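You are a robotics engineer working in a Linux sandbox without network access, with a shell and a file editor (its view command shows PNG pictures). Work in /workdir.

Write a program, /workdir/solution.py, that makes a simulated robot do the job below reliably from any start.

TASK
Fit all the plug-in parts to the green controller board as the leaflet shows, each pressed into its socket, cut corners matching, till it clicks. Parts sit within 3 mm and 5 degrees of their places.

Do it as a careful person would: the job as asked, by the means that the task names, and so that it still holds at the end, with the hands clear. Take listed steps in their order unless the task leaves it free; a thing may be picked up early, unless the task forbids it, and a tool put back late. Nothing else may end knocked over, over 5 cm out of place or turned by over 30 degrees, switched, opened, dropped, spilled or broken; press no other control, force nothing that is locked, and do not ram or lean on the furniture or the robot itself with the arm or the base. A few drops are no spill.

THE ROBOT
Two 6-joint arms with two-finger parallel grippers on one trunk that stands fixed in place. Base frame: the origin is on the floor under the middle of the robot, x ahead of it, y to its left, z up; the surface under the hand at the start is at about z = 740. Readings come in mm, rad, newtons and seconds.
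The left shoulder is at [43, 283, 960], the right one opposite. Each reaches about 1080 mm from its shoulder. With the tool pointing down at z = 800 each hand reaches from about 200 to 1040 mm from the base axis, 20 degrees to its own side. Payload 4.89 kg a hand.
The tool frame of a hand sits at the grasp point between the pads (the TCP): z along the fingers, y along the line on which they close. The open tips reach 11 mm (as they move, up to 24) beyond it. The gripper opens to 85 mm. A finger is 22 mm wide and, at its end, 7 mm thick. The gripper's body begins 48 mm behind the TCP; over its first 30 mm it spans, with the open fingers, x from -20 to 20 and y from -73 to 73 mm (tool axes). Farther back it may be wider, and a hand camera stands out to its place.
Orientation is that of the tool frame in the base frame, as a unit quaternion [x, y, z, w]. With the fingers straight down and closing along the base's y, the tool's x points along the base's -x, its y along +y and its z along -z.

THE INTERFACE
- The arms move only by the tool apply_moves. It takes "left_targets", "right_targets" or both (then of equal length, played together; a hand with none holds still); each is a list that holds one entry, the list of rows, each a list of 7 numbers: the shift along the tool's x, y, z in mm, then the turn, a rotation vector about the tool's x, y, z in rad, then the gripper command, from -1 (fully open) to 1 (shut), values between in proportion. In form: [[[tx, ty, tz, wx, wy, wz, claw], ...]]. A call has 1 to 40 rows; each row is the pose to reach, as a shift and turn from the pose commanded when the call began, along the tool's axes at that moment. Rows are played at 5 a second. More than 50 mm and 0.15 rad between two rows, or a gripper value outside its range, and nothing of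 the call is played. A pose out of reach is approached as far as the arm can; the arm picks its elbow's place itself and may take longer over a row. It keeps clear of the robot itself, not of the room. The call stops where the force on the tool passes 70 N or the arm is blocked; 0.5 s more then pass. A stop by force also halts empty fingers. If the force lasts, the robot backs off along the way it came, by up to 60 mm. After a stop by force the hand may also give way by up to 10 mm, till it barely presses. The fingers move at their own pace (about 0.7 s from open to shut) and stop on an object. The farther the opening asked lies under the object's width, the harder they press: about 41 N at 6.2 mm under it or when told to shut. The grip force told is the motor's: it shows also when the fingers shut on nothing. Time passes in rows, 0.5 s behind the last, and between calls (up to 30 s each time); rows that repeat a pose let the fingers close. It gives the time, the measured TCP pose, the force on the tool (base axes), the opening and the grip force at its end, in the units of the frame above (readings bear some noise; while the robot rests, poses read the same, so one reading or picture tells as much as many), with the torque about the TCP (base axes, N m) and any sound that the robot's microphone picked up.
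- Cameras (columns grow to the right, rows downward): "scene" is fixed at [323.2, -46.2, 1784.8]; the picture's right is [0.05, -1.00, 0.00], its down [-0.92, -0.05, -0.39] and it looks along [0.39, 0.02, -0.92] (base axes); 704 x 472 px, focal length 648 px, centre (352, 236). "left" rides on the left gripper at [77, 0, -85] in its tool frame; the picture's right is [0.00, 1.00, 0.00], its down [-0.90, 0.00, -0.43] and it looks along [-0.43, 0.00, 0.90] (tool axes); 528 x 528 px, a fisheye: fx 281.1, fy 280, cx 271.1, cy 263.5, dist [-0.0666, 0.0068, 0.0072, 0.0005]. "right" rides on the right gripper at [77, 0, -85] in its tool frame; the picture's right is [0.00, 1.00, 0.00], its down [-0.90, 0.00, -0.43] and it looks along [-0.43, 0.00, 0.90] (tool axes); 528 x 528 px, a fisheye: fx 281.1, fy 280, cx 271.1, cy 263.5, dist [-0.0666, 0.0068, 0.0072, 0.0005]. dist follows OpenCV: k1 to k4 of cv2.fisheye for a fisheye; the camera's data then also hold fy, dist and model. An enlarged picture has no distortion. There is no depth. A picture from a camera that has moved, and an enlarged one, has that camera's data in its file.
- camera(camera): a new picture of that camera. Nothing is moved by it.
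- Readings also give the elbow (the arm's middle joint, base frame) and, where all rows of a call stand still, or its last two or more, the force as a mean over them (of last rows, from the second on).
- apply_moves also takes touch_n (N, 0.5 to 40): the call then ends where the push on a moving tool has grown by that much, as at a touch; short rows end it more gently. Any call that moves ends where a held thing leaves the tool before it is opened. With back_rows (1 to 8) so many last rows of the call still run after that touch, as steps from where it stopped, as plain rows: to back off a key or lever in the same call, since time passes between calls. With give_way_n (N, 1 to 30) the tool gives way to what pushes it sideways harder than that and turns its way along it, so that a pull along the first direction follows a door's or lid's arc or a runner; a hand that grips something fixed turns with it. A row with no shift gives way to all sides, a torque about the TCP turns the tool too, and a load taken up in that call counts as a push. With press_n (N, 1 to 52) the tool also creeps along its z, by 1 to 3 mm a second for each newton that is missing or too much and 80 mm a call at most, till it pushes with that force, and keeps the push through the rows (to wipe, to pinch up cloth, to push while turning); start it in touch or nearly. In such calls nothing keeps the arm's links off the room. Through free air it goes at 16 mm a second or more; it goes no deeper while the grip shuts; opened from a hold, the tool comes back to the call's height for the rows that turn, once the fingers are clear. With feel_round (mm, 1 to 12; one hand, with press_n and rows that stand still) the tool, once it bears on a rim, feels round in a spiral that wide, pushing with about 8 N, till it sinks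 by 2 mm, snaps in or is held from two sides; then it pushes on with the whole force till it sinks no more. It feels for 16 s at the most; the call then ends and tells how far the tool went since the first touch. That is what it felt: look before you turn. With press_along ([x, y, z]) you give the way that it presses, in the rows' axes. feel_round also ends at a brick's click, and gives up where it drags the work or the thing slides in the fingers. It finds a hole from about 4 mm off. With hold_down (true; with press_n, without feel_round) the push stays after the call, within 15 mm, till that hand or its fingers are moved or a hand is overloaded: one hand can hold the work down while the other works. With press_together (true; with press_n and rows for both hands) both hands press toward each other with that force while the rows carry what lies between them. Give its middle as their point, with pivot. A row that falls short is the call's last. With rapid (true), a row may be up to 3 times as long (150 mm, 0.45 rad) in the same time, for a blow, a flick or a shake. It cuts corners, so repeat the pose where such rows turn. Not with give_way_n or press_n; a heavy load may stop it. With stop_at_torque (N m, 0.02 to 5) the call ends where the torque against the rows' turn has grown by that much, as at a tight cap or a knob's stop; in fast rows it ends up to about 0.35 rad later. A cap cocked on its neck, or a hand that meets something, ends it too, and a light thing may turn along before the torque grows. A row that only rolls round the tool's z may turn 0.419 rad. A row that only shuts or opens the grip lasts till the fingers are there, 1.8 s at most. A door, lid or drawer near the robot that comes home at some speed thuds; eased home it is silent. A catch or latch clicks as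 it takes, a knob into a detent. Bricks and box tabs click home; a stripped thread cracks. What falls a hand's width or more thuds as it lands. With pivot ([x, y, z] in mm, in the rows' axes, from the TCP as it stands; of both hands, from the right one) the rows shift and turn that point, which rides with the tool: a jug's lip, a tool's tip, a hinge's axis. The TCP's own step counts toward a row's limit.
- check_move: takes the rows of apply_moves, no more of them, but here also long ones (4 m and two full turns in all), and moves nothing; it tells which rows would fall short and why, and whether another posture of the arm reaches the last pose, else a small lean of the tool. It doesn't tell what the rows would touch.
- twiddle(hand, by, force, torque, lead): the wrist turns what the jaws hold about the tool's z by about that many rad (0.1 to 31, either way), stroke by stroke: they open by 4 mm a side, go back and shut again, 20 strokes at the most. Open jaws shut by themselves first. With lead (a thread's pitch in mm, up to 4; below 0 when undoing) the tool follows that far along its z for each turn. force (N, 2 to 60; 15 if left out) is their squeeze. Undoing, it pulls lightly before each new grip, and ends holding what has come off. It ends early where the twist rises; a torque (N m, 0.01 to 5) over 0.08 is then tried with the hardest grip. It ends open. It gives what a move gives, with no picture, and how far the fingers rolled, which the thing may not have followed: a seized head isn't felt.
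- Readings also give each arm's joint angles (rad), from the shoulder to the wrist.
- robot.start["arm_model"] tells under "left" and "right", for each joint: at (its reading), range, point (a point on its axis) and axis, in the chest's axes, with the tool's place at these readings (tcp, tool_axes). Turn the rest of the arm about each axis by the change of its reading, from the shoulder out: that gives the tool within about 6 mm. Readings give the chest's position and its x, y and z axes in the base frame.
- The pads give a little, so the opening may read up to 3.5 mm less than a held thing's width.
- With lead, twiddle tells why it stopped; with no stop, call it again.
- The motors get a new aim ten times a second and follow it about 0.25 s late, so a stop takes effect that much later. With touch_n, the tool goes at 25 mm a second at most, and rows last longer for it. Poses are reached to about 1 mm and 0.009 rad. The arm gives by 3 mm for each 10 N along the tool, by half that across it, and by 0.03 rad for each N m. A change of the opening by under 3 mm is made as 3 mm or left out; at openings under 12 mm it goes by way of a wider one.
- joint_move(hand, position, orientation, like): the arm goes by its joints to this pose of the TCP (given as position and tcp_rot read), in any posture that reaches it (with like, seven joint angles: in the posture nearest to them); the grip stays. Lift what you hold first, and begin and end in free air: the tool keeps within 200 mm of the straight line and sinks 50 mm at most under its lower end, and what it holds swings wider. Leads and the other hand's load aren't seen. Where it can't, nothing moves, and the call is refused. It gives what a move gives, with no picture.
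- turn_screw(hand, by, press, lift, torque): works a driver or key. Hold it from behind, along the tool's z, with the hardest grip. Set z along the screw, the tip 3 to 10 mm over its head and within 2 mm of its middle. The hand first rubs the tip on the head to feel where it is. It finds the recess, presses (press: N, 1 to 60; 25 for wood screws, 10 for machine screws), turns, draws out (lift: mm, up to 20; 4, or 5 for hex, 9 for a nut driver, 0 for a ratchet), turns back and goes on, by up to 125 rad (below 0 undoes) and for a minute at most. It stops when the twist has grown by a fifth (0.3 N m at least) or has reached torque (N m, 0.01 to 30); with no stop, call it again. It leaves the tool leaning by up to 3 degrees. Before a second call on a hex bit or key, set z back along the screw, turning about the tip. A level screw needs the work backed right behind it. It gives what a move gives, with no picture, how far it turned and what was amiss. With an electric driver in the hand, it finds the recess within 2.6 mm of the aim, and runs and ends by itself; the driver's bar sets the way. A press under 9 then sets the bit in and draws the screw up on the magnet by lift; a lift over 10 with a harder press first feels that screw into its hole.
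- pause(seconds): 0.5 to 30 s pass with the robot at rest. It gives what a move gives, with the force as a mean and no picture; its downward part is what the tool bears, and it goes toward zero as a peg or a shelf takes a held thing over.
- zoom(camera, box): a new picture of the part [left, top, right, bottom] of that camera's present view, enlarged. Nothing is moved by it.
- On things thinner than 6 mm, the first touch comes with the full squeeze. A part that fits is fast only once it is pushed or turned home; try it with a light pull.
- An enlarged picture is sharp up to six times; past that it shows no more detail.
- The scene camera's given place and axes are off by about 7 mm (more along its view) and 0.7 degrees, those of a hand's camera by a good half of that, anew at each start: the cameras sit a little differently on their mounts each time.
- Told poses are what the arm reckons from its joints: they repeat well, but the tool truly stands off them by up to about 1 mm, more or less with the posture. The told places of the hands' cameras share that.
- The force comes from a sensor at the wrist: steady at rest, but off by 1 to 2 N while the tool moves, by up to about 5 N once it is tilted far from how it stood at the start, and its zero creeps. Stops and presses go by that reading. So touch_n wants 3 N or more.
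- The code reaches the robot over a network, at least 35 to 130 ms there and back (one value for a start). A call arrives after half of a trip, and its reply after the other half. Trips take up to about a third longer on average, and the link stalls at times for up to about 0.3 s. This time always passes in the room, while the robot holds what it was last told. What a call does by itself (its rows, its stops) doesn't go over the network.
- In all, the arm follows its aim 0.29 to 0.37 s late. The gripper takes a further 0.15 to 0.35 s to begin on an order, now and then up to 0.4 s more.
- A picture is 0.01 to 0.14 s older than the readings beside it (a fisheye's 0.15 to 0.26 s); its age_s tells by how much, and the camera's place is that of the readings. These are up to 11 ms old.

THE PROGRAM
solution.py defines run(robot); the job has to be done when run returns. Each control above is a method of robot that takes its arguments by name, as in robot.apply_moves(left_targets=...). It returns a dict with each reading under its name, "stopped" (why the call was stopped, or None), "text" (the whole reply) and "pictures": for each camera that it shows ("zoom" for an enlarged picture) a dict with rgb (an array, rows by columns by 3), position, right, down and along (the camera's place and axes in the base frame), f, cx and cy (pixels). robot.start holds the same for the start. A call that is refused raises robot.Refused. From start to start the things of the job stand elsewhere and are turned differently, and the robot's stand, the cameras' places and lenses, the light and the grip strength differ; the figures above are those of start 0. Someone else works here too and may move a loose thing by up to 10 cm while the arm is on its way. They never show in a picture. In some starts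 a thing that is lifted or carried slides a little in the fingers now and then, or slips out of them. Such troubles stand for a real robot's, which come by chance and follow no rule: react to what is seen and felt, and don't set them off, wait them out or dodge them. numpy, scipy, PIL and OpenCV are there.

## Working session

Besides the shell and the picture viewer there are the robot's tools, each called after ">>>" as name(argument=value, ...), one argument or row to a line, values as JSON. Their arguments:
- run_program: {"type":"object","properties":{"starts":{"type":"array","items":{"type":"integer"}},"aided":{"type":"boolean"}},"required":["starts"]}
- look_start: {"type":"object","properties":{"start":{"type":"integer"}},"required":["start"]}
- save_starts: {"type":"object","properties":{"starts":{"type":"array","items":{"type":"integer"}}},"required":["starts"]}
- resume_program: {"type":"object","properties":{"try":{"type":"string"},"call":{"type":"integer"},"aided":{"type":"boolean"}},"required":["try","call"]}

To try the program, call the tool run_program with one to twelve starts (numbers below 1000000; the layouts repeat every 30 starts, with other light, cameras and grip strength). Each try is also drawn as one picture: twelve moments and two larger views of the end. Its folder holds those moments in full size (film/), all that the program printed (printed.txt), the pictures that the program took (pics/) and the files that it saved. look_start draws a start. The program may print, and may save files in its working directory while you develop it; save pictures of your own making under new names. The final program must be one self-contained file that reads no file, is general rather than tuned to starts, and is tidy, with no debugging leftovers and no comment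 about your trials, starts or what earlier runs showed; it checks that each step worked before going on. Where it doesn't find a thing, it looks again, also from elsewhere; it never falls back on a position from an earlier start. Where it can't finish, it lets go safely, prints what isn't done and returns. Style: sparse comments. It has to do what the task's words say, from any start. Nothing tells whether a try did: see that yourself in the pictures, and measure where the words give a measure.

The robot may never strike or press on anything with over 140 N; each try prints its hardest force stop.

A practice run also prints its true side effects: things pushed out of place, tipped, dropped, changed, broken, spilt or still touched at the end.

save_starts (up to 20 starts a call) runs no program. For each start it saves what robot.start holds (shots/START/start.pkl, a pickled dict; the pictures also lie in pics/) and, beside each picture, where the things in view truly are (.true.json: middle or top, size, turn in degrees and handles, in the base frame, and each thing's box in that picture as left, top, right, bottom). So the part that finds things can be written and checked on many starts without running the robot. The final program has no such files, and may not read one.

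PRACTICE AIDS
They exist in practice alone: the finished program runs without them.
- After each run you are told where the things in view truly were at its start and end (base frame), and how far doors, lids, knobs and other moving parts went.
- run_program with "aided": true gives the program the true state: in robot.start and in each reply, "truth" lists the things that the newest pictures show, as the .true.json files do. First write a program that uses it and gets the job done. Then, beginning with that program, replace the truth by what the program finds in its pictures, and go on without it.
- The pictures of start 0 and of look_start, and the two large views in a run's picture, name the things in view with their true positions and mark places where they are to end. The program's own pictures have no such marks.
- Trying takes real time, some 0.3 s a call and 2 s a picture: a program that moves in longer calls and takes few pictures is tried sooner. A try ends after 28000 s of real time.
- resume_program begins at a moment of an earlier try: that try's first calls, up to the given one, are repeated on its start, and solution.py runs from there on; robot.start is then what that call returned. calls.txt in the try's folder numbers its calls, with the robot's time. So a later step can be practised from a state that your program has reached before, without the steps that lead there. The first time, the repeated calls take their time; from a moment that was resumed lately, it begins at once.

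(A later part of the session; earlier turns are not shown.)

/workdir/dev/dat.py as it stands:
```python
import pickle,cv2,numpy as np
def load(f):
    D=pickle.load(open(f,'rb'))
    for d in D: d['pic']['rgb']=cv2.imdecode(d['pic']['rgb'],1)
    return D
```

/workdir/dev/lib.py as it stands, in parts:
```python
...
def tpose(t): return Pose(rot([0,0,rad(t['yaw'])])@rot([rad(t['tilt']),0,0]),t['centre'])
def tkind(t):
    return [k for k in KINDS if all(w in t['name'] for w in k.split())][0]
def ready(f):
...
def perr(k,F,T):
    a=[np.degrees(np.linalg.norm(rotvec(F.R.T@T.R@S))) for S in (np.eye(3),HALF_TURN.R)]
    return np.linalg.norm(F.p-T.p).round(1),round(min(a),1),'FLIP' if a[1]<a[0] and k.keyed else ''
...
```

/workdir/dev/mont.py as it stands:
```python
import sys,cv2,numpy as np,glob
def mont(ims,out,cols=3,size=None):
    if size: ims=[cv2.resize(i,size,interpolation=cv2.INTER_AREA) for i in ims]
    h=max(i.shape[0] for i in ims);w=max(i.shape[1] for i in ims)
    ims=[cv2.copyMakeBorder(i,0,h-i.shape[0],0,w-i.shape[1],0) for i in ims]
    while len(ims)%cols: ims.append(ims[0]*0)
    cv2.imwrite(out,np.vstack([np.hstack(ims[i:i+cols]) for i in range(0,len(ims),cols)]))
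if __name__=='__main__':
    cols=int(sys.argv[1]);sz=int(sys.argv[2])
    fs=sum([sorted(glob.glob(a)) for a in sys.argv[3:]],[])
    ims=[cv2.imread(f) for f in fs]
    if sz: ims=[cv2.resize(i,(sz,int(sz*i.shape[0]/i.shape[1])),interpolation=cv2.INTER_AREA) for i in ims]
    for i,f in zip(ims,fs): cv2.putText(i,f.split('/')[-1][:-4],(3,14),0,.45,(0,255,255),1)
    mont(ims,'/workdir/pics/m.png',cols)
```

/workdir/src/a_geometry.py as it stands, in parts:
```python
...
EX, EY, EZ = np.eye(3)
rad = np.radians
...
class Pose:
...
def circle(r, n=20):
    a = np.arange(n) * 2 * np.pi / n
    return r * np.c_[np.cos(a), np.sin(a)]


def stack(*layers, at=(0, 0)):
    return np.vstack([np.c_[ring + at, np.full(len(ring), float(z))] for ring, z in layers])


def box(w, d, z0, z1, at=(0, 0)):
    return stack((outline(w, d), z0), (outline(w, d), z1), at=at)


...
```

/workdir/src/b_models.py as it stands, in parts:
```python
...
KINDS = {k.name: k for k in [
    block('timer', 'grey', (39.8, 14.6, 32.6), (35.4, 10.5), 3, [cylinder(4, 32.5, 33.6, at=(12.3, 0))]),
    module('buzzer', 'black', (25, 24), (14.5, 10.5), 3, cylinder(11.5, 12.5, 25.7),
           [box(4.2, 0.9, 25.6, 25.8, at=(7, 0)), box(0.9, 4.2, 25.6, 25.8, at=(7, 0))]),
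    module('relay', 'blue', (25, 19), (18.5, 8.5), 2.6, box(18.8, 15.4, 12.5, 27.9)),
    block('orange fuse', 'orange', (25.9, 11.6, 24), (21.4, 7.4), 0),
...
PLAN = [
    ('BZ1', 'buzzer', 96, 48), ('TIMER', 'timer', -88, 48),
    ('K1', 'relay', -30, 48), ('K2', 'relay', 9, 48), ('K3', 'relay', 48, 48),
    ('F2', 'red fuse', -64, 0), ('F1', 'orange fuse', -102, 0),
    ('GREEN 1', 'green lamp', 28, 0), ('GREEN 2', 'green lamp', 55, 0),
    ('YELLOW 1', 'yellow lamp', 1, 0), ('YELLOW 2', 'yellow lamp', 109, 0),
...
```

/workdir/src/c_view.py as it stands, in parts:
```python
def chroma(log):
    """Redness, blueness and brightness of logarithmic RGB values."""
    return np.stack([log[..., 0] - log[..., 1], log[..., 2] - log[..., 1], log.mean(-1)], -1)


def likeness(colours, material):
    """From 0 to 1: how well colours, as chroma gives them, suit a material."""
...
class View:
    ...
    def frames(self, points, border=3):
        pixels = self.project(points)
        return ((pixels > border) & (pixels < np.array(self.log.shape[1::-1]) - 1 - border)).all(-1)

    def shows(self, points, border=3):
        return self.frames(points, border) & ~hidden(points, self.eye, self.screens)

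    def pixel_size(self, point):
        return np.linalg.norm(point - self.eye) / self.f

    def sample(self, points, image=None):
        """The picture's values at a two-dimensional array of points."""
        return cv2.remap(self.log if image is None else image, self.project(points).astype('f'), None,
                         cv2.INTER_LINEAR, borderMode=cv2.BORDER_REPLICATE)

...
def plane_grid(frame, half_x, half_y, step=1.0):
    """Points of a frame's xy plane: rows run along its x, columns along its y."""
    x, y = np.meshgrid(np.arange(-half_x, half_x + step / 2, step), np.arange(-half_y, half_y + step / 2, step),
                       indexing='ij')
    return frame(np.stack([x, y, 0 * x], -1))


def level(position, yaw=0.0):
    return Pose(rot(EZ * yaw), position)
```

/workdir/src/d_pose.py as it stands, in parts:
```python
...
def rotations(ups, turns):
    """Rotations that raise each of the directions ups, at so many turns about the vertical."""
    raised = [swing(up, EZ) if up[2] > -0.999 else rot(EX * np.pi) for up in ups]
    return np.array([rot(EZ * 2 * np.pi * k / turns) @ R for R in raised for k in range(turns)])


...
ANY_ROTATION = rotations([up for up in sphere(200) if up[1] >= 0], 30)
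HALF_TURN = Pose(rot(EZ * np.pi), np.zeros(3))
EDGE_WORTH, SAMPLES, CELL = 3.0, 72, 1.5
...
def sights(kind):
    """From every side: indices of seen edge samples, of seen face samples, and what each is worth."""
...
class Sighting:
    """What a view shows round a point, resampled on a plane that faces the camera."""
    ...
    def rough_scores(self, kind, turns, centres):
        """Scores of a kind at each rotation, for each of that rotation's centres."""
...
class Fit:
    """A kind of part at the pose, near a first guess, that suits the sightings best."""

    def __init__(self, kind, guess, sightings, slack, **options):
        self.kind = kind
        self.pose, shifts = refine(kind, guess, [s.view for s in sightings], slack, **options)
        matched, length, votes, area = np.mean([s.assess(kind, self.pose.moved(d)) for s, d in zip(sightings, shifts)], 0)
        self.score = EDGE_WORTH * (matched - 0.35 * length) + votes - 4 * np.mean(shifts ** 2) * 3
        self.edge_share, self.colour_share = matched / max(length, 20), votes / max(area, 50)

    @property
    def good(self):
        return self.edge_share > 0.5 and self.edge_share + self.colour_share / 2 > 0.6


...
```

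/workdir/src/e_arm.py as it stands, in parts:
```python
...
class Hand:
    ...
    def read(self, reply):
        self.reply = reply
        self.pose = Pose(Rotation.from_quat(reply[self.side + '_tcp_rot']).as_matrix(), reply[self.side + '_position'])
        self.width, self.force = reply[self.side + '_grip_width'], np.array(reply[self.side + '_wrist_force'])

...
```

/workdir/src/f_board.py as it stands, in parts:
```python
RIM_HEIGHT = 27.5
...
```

View /workdir/pics/m.png

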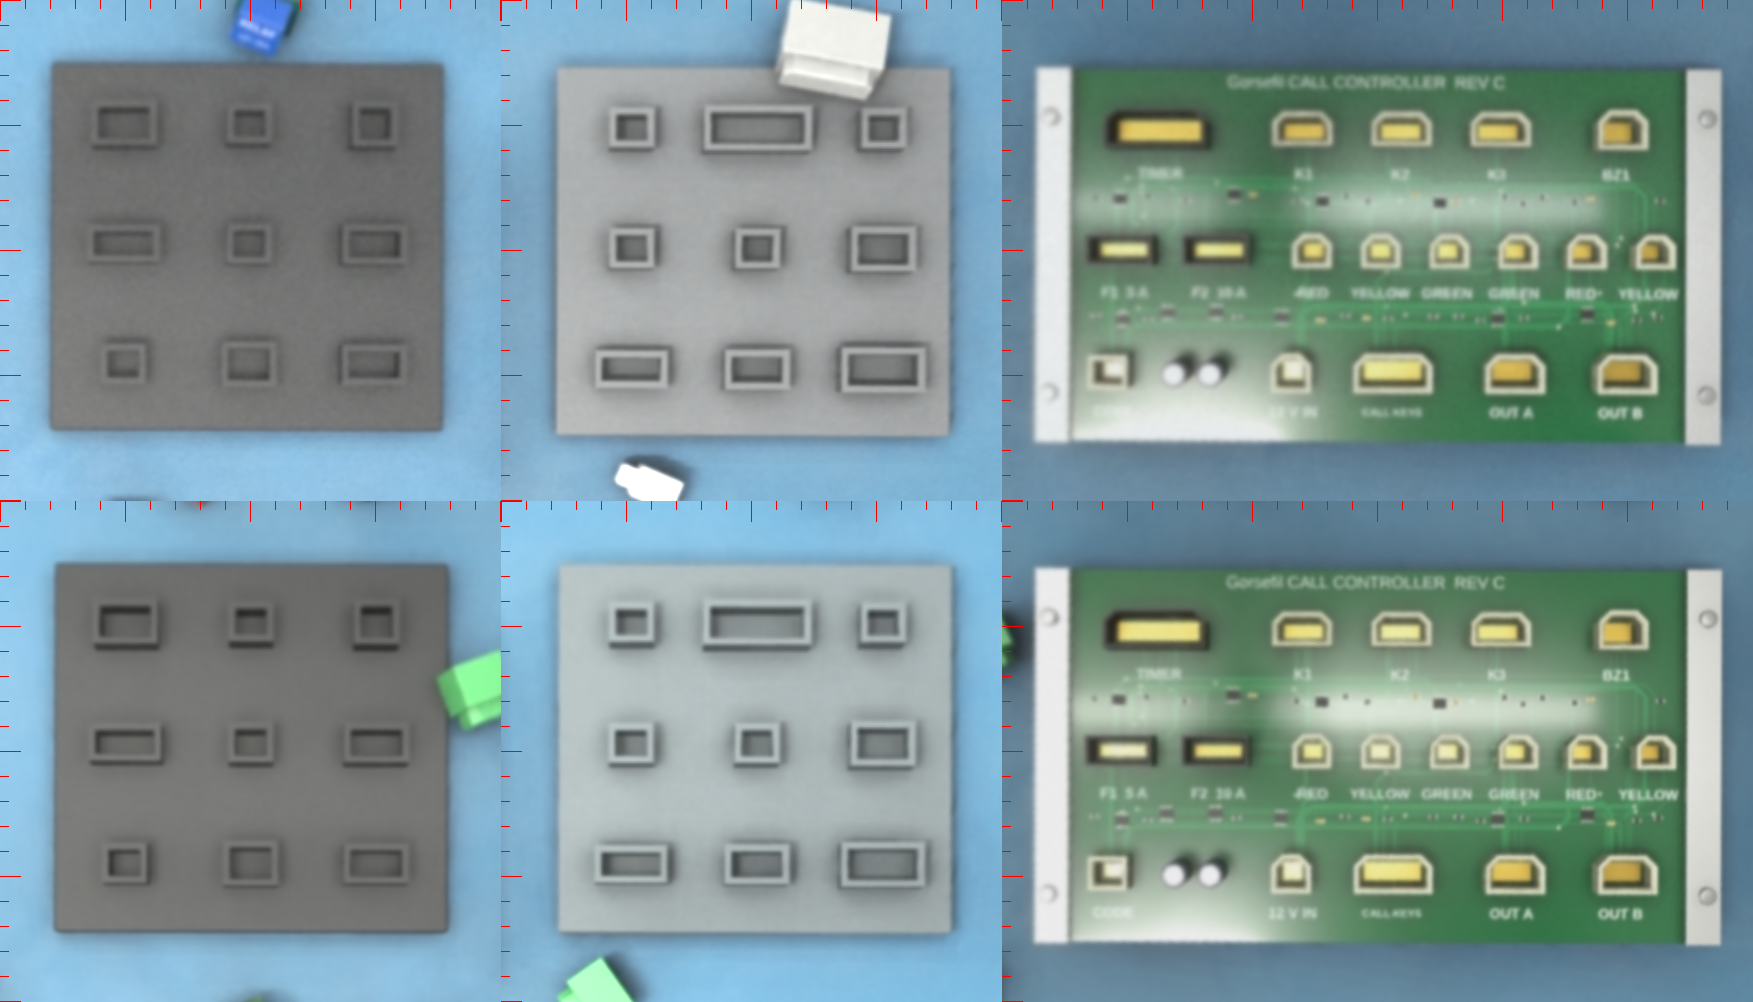

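```bash
cd /workdir; python3 - <<'E'
s=open('src/d_pose.py').read()
i=s.index("    @property\n    def good(self)")
s=s[:i]+'''        self.quality = self.edge_share + self.colour_share / 2


def guesses(kind, sightings, floors, resting, keep):
    """The likeliest poses round the sightings' centre, the part's lowest point at one of the heights floors."""
    turns = rotations(np.array(kind.rests)[[0, 2, 4, 5]], 36) if resting else ANY_ROTATION
    grid = plane_grid(level(sightings[0].frame.p * [1, 1, 0]), 12, 12, CELL if resting else 2).reshape(-1, 3)
    grid = np.vstack([grid + EZ * z for z in floors])
    centres = (grid - EZ * (turns[:, 2] @ kind.corners.T).min(1)[:, None, None]).astype('f')
    scores = sum(s.rough_scores(kind, turns, centres) for s in sightings) / len(sightings)
    best, found = scores.max(1), []
    for _ in range(keep):
        k = best.argmax()
        found.append((best[k], Pose(turns[k], centres[k, scores[k].argmax()])))
        for same in (turns[k], turns[k] @ HALF_TURN.R):
            best[(turns * same).sum((1, 2)) > 1 + 2 * np.cos(rad(25))] = -np.inf
    return found


def sightings_of(views, centre, most=3):
    """The sharpest of the views that show a place, from well separate points."""
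    chosen = []
    for view in sorted(views, key=lambda v: v.pixel_size(centre)):
        if (view.shows(centre[None], 18 / view.pixel_size(centre))[0] and len(chosen) < most
                and all(np.linalg.norm(view.eye - other.eye) > 25 for other in chosen)):
            chosen.append(view)
    return [Sighting(view, centre) for view in chosen]


def best_fit(kind, sightings, floors, thorough):
    """The best pose of a kind, lying on a side or, where the ground is uneven or thorough is asked, tilted."""
    flat = len(floors) == 1
    rough = guesses(kind, sightings, floors, True, 3)
    fits = [Fit(kind, pose, sightings, (9, 9, 1 if flat else 4, 0.02, 0.02, 0.5))
            for score, pose in rough if score > 0.6 * rough[0][0] or pose is rough[0][1]]
    best = max(fits, key=lambda f: f.score)
    if (thorough and best.quality < 0.95) or (not flat and best.quality > 0.4):
        tilted = [Fit(kind, pose, sightings, (9, 9, 4, 0.3, 0.3, 0.3)) for _, pose in guesses(kind, sightings, floors, False, 4)]
        best = max([best] + [f for f in tilted if f.score > best.score + 15], key=lambda f: f.score)
    return best
'''
s=s.replace("max(area, 50)\n\n        self.quality","max(area, 50)\n        self.quality")
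s=s.replace("- 4 * np.mean(shifts ** 2) * 3","- 12 * np.mean(shifts ** 2)")
open('src/d_pose.py','w').write(s)
E
cat > src/g_scene.py <<'E'


CORNER, CELLS = np.array([100, -900]), (1200, 1800)
POCKET_WIDTHS = {-1: ((27, 19, 19), (30, 19, 27), (19, 23, 27)), 1: ((19, 44, 19), (19, 19, 27), (30, 27, 34))}
TRAY, POCKET, WALL = 6.5, 12.0, 3000.0


def cells(points):
    index = np.rint(points[..., :2] - CORNER).astype(int)
    return index[..., 0].clip(0, CELLS[0] - 1), index[..., 1].clip(0, CELLS[1] - 1)


def paint(image, points, value):
    cv2.fillConvexPoly(image, cv2.convexHull(np.stack(cells(points)[::-1], 1).astype(np.int32)), value)


def widen(image, by):
    return cv2.dilate(image, np.ones((2 * by + 1,) * 2, np.uint8))


def ground_grid(z, step):
    x, y = np.meshgrid(np.arange(0, CELLS[0], step) + CORNER[0], np.arange(0, CELLS[1], step) + CORNER[1], indexing='ij')
    return np.stack(np.broadcast_arrays(x, y, z), -1).astype('f')


def colour_cast(views):
    """How far a camera's colours are off, judged by the table."""
    seen = np.vstack([chroma(view.log[::8, ::8]).reshape(-1, 3) for view in views])[:, :2]
    return np.median(seen[seen[:, 1] - seen[:, 0] > 0.25], 0) - (-0.30, 0.19)


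def bare_table(views, z):
    """Where any view shows the table's own colour."""
    grid = ground_grid(z, 2)
    bare = np.zeros(grid.shape[:2], bool)
    for view in views:
        colours = chroma(view.log) - [*view.camera.cast, 0]
        blue = likeness(colours, 'table') > 0.5
        if blue.sum() > 2000:
            blue &= colours[..., 2] > np.median(colours[blue, 2]) - 0.7
            bare |= (view.sample(grid, blue.astype('f')) > 0.7) & view.frames(grid)
    labels, _ = ndimage.label(bare)
    bare &= np.bincount(labels.ravel())[labels] > 300
    return cv2.resize(bare.astype(np.uint8), CELLS[::-1], interpolation=cv2.INTER_NEAREST)


class Part:
    def __init__(self, kind, pose):
        self.kind, self.pose = kind, pose
        self.socket = None
        self.key_known = not kind.keyed

    @property
    def upright(self):
        return self.pose.R[2, 2] > np.cos(rad(14))


class Scene:
    """The bench as a map of heights, with the parts on it."""

    def __init__(self, views, board):
        self.board, self.table, self.parts = board, board.p[2] - RIM_HEIGHT, []
        self.bare = bare_table(views, self.table)
        rows, columns = np.flatnonzero(self.bare.sum(1) > 100), np.flatnonzero(self.bare.sum(0) > 150)
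        self.front, self.back, self.right = rows[0], rows[-1], columns[0]
        self.taken = 1 - self.bare
        self.taken[:self.front + 8] = self.taken[self.back - 5:] = self.taken[:, :self.right + 8] = 0
        paint(self.taken, board(box(284, 160, 0, 0)), 0)
        self.low = np.zeros(CELLS, 'f')
        for side in (-1, 1):
            self.add_tray(side)
        self.add_board()
        self.tall = self.furniture()
        self.clutter = np.zeros(CELLS, 'f')

    def add_tray(self, side):
        around, best = self.board * level([side * 250, 0, 0]), (0.5, None)
        for turn in rad(np.arange(-40, 40, 1.0)):
            frame = around * level([0, 0, 0], turn)
            image = self.taken[cells(plane_grid(frame, 200, 200, 2))].astype('f')
            pattern = np.pad(np.ones((79, 74), 'f'), 4, constant_values=-1) / (79 * 74)
            _, score, _, (j, i) = cv2.minMaxLoc(cv2.matchTemplate(image, pattern, cv2.TM_CCORR))
            best = max(best, (score, frame * level([2 * i - 114, 2 * j - 119, 0])), key=lambda b: b[0])
        tray = best[1]
        if tray is not None:
            paint(self.taken, tray(box(170, 160, 0, 0)), 0)
            paint(self.low, tray(box(158, 148, 0, 0)), TRAY)
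            for y, widths in zip((48, 0, -48), POCKET_WIDTHS[side]):
                for x, width in zip((-50, 0, 50), widths):
                    paint(self.low, tray(box(width, 18, 0, 0, (x, y))), POCKET)

    def add_board(self):
        paint(self.low, self.board(box(276, 151, 0, 0)), RIM_HEIGHT - 2)
        paint(self.low, self.board(box(242, 151, 0, 0)), RIM_HEIGHT - 6)
        paint(self.low, self.board(box(26, 12, 0, 0, (-74, -48))), RIM_HEIGHT + 8)
        for _, name, x, y in PLAN:
            paint(self.low, self.board(stack((KINDS[name].rim, 0), at=(x, y))), RIM_HEIGHT)

    def furniture(self):
        """Walls, the leaflet that leans back, and whatever else is large: a low box with a card behind it."""
        large = cv2.morphologyEx(self.taken, cv2.MORPH_OPEN, np.ones((47, 47), np.uint8))
        large = self.taken & widen(large, 12)
        self.taken[widen(large, 4) > 0] = 0
        behind = cells(self.board(np.array([0, 260.0, 0])))
        labels, _ = ndimage.label(large[:behind[0] + 30])
        leaflet = (labels == max(labels[behind], 0.5)).any(0)
        depth = np.cumsum(np.maximum.accumulate(large, 0), 0, dtype='f')
        tall = np.where(leaflet, 8 + 1.9 * depth, np.maximum(100, 1.9 * depth - 150)).clip(0, 290) * large
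        tall = tall.astype('f')
        tall[:-25, ~leaflet] = np.maximum(tall[:-25], tall[25:].clip(0, 100))[:, ~leaflet]
        tall[self.back - 50:] = tall[:, :self.right] = WALL
        return tall

    def mark_clutter(self):
        """Whatever small is left unexplained, such as leads, stays in the map as a low obstacle."""
        left = self.taken.copy()
        for part in self.parts:
            cv2.circle(left, tuple(map(int, cells(part.pose.p)[::-1])), int(part.kind.radius) + 8, 0, -1)
        self.clutter = cv2.morphologyEx(left, cv2.MORPH_OPEN, np.ones((3, 3), np.uint8)).astype('f') * 18

    def heights(self, without=None):
        """The height of what stands on each square millimetre, a little widened."""
        height = np.maximum(np.maximum(self.low, self.clutter), widen(self.tall, 5)) + np.float32(self.table)
        for part in self.parts:
            if part is not without:
                points = part.pose(part.kind.skin)
                np.maximum.at(height, cells(points), points[:, 2])
        return widen(height, 2)

    def floors(self, centre):
        """The heights at which the lowest point of a part may lie round a place."""
        i, j = cells(centre)
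        near = self.low[max(i - 28, 0):i + 28, max(j - 28, 0):j + 28]
        highest = near.max() + (25 if near.max() > POCKET and any(p.socket for p in self.parts) else 0)
        return self.table + np.linspace(near.min(), highest, int(np.ceil((highest - near.min()) / 4.5)) + 1)

    def places_with(self, colour, views):
        """Places off the furniture where a colour shows, the plainest first."""
        grid = ground_grid(self.table + 11 + self.low[::3, ::3], 3)
        total, count = np.zeros((2, *grid.shape[:2]), 'f')
        for view in views:
            framed = view.frames(grid)
            total += view.sample(grid, likeness(chroma(view.log) - [*view.camera.cast, 0], colour)) * framed
            count += framed
        share = total / np.maximum(count, 1) * (widen(self.tall, 4)[::3, ::3] == 0)
        share[:self.front // 3] = 0
        if colour in ('grey', 'black', 'green'):
            share[widen(self.low, 7)[::3, ::3] > (POCKET if colour == 'green' else 0)] = 0
        share = cv2.GaussianBlur(share, (0, 0), 1.6)
        peaks = (share > 0.22) & (share == widen(share, 5))
        return list(grid[peaks][np.argsort(-share[peaks])])

    def places_on_fixtures(self, lowest):
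        """A raster over the trays and the board, where colour alone doesn't give a part away."""
        grid = ground_grid(self.table + 11 + self.low[::20, ::20], 20)
        return list(grid[widen(self.low, 12)[::20, ::20] > lowest])

    def vacant(self, point, room=12):
        return all(np.linalg.norm((point - part.pose.p)[:2]) > room for part in self.parts)

    def identify(self, kinds, centre, views):
        """The best fit of any of the kinds near a place, or None."""
        for _ in range(2):
            sightings = sightings_of(views, centre)
            if not sightings:
                return None
            fit = max((best_fit(kind, sightings, self.floors(centre), False) for kind in kinds), key=lambda f: f.score)
            if np.abs(fit.pose.p - centre)[:2].max() < 10 or fit.quality < 0.3:
                break
            centre = fit.pose.p
        return fit

    def lacking(self, kind):
        return sum(name == kind.name for _, name, _, _ in PLAN) - sum(part.kind is kind for part in self.parts)

    def adopt(self, fits, least):
        for fit in sorted(filter(None, fits), key=lambda f: -f.quality):
            if fit.quality > least and self.lacking(fit.kind) and self.vacant(fit.pose.p):
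                self.parts.append(Part(fit.kind, fit.pose))
                self.parts[-1].fit = fit

    def find_parts(self, views, on_board=False):
        """Adds the parts that the views show and the map lacks."""
        for colours in ('blue',), ('red',), ('orange',), ('yellow',), ('green',), ('grey', 'white'), ('black',):
            kinds = [kind for kind in KINDS.values() if kind.colour in colours and self.lacking(kind)]
            if kinds:
                places = [p for p in self.places_with(colours[0], views) if self.vacant(p, 14)][:14]
                fits = [self.identify(kinds, p, views) for p in places]
                self.log.append((colours, [(f.kind.name, f.pose.p.round(), round(f.quality, 2), round(f.edge_share, 2)) for f in fits if f]))
                self.adopt(fits, 0.62)
        kinds = [kind for kind in KINDS.values() if self.lacking(kind)]
        if kinds:
            rough = []
            for place in self.places_on_fixtures(0):
                if self.vacant(place, 8) and (on_board or self.low[cells(place)] <= POCKET):
                    sightings = sightings_of(views, place, 2)
                    rough += [(*guesses(kind, sightings, self.floors(place)[::2], True, 1)[0], kind) for kind in kinds if sightings]
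            rough.sort(key=lambda r: -r[0])
            fits = [self.identify([kind], pose.p, views) for kind in kinds
                    for _, pose, _ in [r for r in rough if r[2] is kind and self.vacant(r[1].p)][:5]]
            self.log.append((('dense',), [(f.kind.name, f.pose.p.round(), round(f.quality, 2), round(f.edge_share, 2)) for f in fits if f]))
            self.adopt(fits, 0.55)
E
cd dev; cat >> lib.py <<'E'
import os,hashlib
_h=hashlib.md5(open('/workdir/src/b_models.py','rb').read()).hexdigest()[:6];_f=f'/tmp/sights_{_h}.pkl'
if not os.path.exists(_f): pickle.dump({n:sights(k) for n,k in KINDS.items()},open(_f,'wb'))
_S=pickle.load(open(_f,'rb'));sights=lambda k:_S[k.name]
E
cat > t5.py <<'E'
from lib import *
for f in sys.argv[1:]:
    D,H,T=ready(f);t0=time.time()
    b=Pose(H['left'].board.R,(H['left'].board.p+H['right'].board.p)/2)
    S=Scene([d['v'] for d in D if d['tag'] in('survey','wide')],b);S.log=[];t1=time.time()
    S.find_parts([d['v'] for d in D if d['tag'] in('survey','board')]);S.mark_clutter()
    print(f,'t %.1f %.1f'%(t1-t0,time.time()-t1),len(S.parts),'lack',[k.name for k in KINDS.values() if S.lacking(k)],'minq',sorted((round(p.fit.quality,2),p.kind.name) for p in S.parts)[:2])
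    for t in T:
        k=KINDS[tkind(t)];P=[p for p in S.parts if p.kind is k and np.linalg.norm(p.pose.p-t['centre'])<12]
        if not P: print('  MISS',t)
        elif perr(k,P[0].pose,tpose(t))[1]>8 or perr(k,P[0].pose,tpose(t))[0]>4: print('  off',k.name,t['centre'],t['tilt'],*perr(k,P[0].pose,tpose(t)),round(P[0].fit.quality,2))
    print('  best false',sorted([(float(q),float(e),n,p.tolist()) for c,L in S.log for n,p,q,e in L if not any(P.kind.name==n and np.linalg.norm(P.pose.p-p)<10 for P in S.parts)])[-2:])
    h=S.heights()-740;im=cv2.applyColorMap((np.log1p(h.clip(0,400)/3)*52).astype('uint8'),cv2.COLORMAP_TURBO)[::-1,::-1]
    cv2.imwrite(f'../pics/h_{f[4:]}.png',im[130:1080,100:1700])
    pickle.dump(([(p.kind.name,p.pose.R,p.pose.p) for p in S.parts],{k:v for k,v in S.__dict__.items() if k not in('parts','log','board')},(b.R,b.p)),open(f'/tmp/scene_{f[4:]}.pkl','wb'))
E
export OMP_NUM_THREADS=1 OPENBLAS_NUM_THREADS=1; python3 -c "import lib"; (python3 t5.py 011_start3 012_start0 012_start1 012_start2 012_start4 > /tmp/a.txt 2>&1 &  python3 t5.py 012_start5 012_start7 012_start8 012_start9 > /tmp/b.txt 2>&1; wait); cat /tmp/a.txt /tmp/b.txt | sed 's/np.float64//g'; python3 mont.py 3 640 '../pics/h_start*.png'
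```

```text
cal bad 011_start3 right
011_start3 t 2.3 45.4 18 lack [] minq [((0.61), 'buzzer'), ((0.76), 'relay')]
  best false [(0.53, 0.41, 'grey terminal', [1020.0, 710.0, 747.0]), (0.57, 0.46, 'coding block', [716.0, 470.0, 746.0])]
012_start0 t 1.9 24.4 18 lack [] minq [((0.7), 'coding block'), ((0.8), 'yellow lamp')]
  MISS {'name': 'white coding block', 'centre': [682.0, -266.0, 753.0], 'size': [15.0, 13.0, 25.0], 'yaw': -79.0, 'tilt': 90, 'foot_top_z': [747.0, 760.0]}
  best false [(0.64, 0.49, 'coding block', [714.0, 567.0, 746.0]), (0.66, 0.45, 'coding block', [716.0, 666.0, 747.0])]
012_start1 t 1.8 31.6 18 lack [] minq [((0.76), 'grey terminal'), ((0.8), 'buzzer')]
  off timer [524.0, -354.0, 753.0] 88 3.1 15.5  0.97
  best false [(0.65, 0.5, 'coding block', [617.0, 710.0, 746.0]), (0.66, 0.49, 'coding block', [617.0, 468.0, 746.0])]
012_start2 t 1.9 26.5 18 lack [] minq [((0.8), 'grey terminal'), ((0.8), 'red lamp')]
  off green lamp [776.0, -261.0, 748.0] 96 2.8 112.3  0.87
  off yellow lamp [775.0, 315.0, 748.0] 96 3.3 113.0  1.02
  best false [(0.63, 0.48, 'coding block', [713.0, 465.0, 745.0]), (0.72, 0.51, 'coding block', [716.0, 664.0, 746.0])]
012_start4 t 2.1 28.1 18 lack [] minq [((0.66), 'buzzer'), ((0.69), 'green lamp')]
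  off coding block [491.0, -252.0, 747.0] 90 2.9 102.7  1.04
  best false [(0.49, 0.46, 'yellow lamp', [515.0, -91.0, 775.0]), (0.51, 0.38, 'coding block', [617.0, 519.0, 746.0])]
012_start5 t 2.0 22.1 18 lack [] minq [((0.66), 'buzzer'), ((0.82), 'red lamp')]
  best false [(0.59, 0.4, 'coding block', [665.0, 669.0, 746.0]), (0.62, 0.57, 'yellow lamp', [564.0, -87.0, 769.0])]
012_start7 t 1.9 45.3 18 lack [] minq [((0.55), 'buzzer'), ((0.66), 'coding block')]
  off yellow lamp [725.0, 198.0, 750.0] 106 1.5 24.9  1.05
  MISS {'name': 'white coding block', 'centre': [683.0, -240.0, 762.0], 'size': [15.0, 13.0, 25.0], 'yaw': 114.0, 'tilt': 0, 'foot_top_z': [750.0, 775.0]}
  best false [(0.59, 0.58, 'coding block', [662.0, 512.0, 746.0]), (0.65, 0.48, 'coding block', [662.0, 469.0, 746.0])]
012_start8 t 1.9 28.0 18 lack [] minq [((0.72), 'timer'), ((0.79), 'green lamp')]
  off relay [605.0, 199.0, 753.0] 100 1.6 18.9  0.9
  off red lamp [678.0, 322.0, 748.0] 96 2.4 113.0  0.89
  off yellow lamp [753.0, -230.0, 748.0] 96 2.5 113.0  0.89
  off yellow lamp [785.0, 298.0, 748.0] 96 2.4 113.1  1.0
  best false [(0.63, 0.48, 'coding block', [713.0, 518.0, 747.0]), (0.71, 0.53, 'coding block', [715.0, 418.0, 746.0])]
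012_start9 t 2.6 25.5 18 lack [] minq [((0.84), 'red lamp'), ((0.86), 'yellow lamp')]
  best false [(0.56, 0.52, 'yellow lamp', [514.0, -84.0, 774.0]), (0.57, 0.47, 'coding block', [617.0, 666.0, 747.0])]
```

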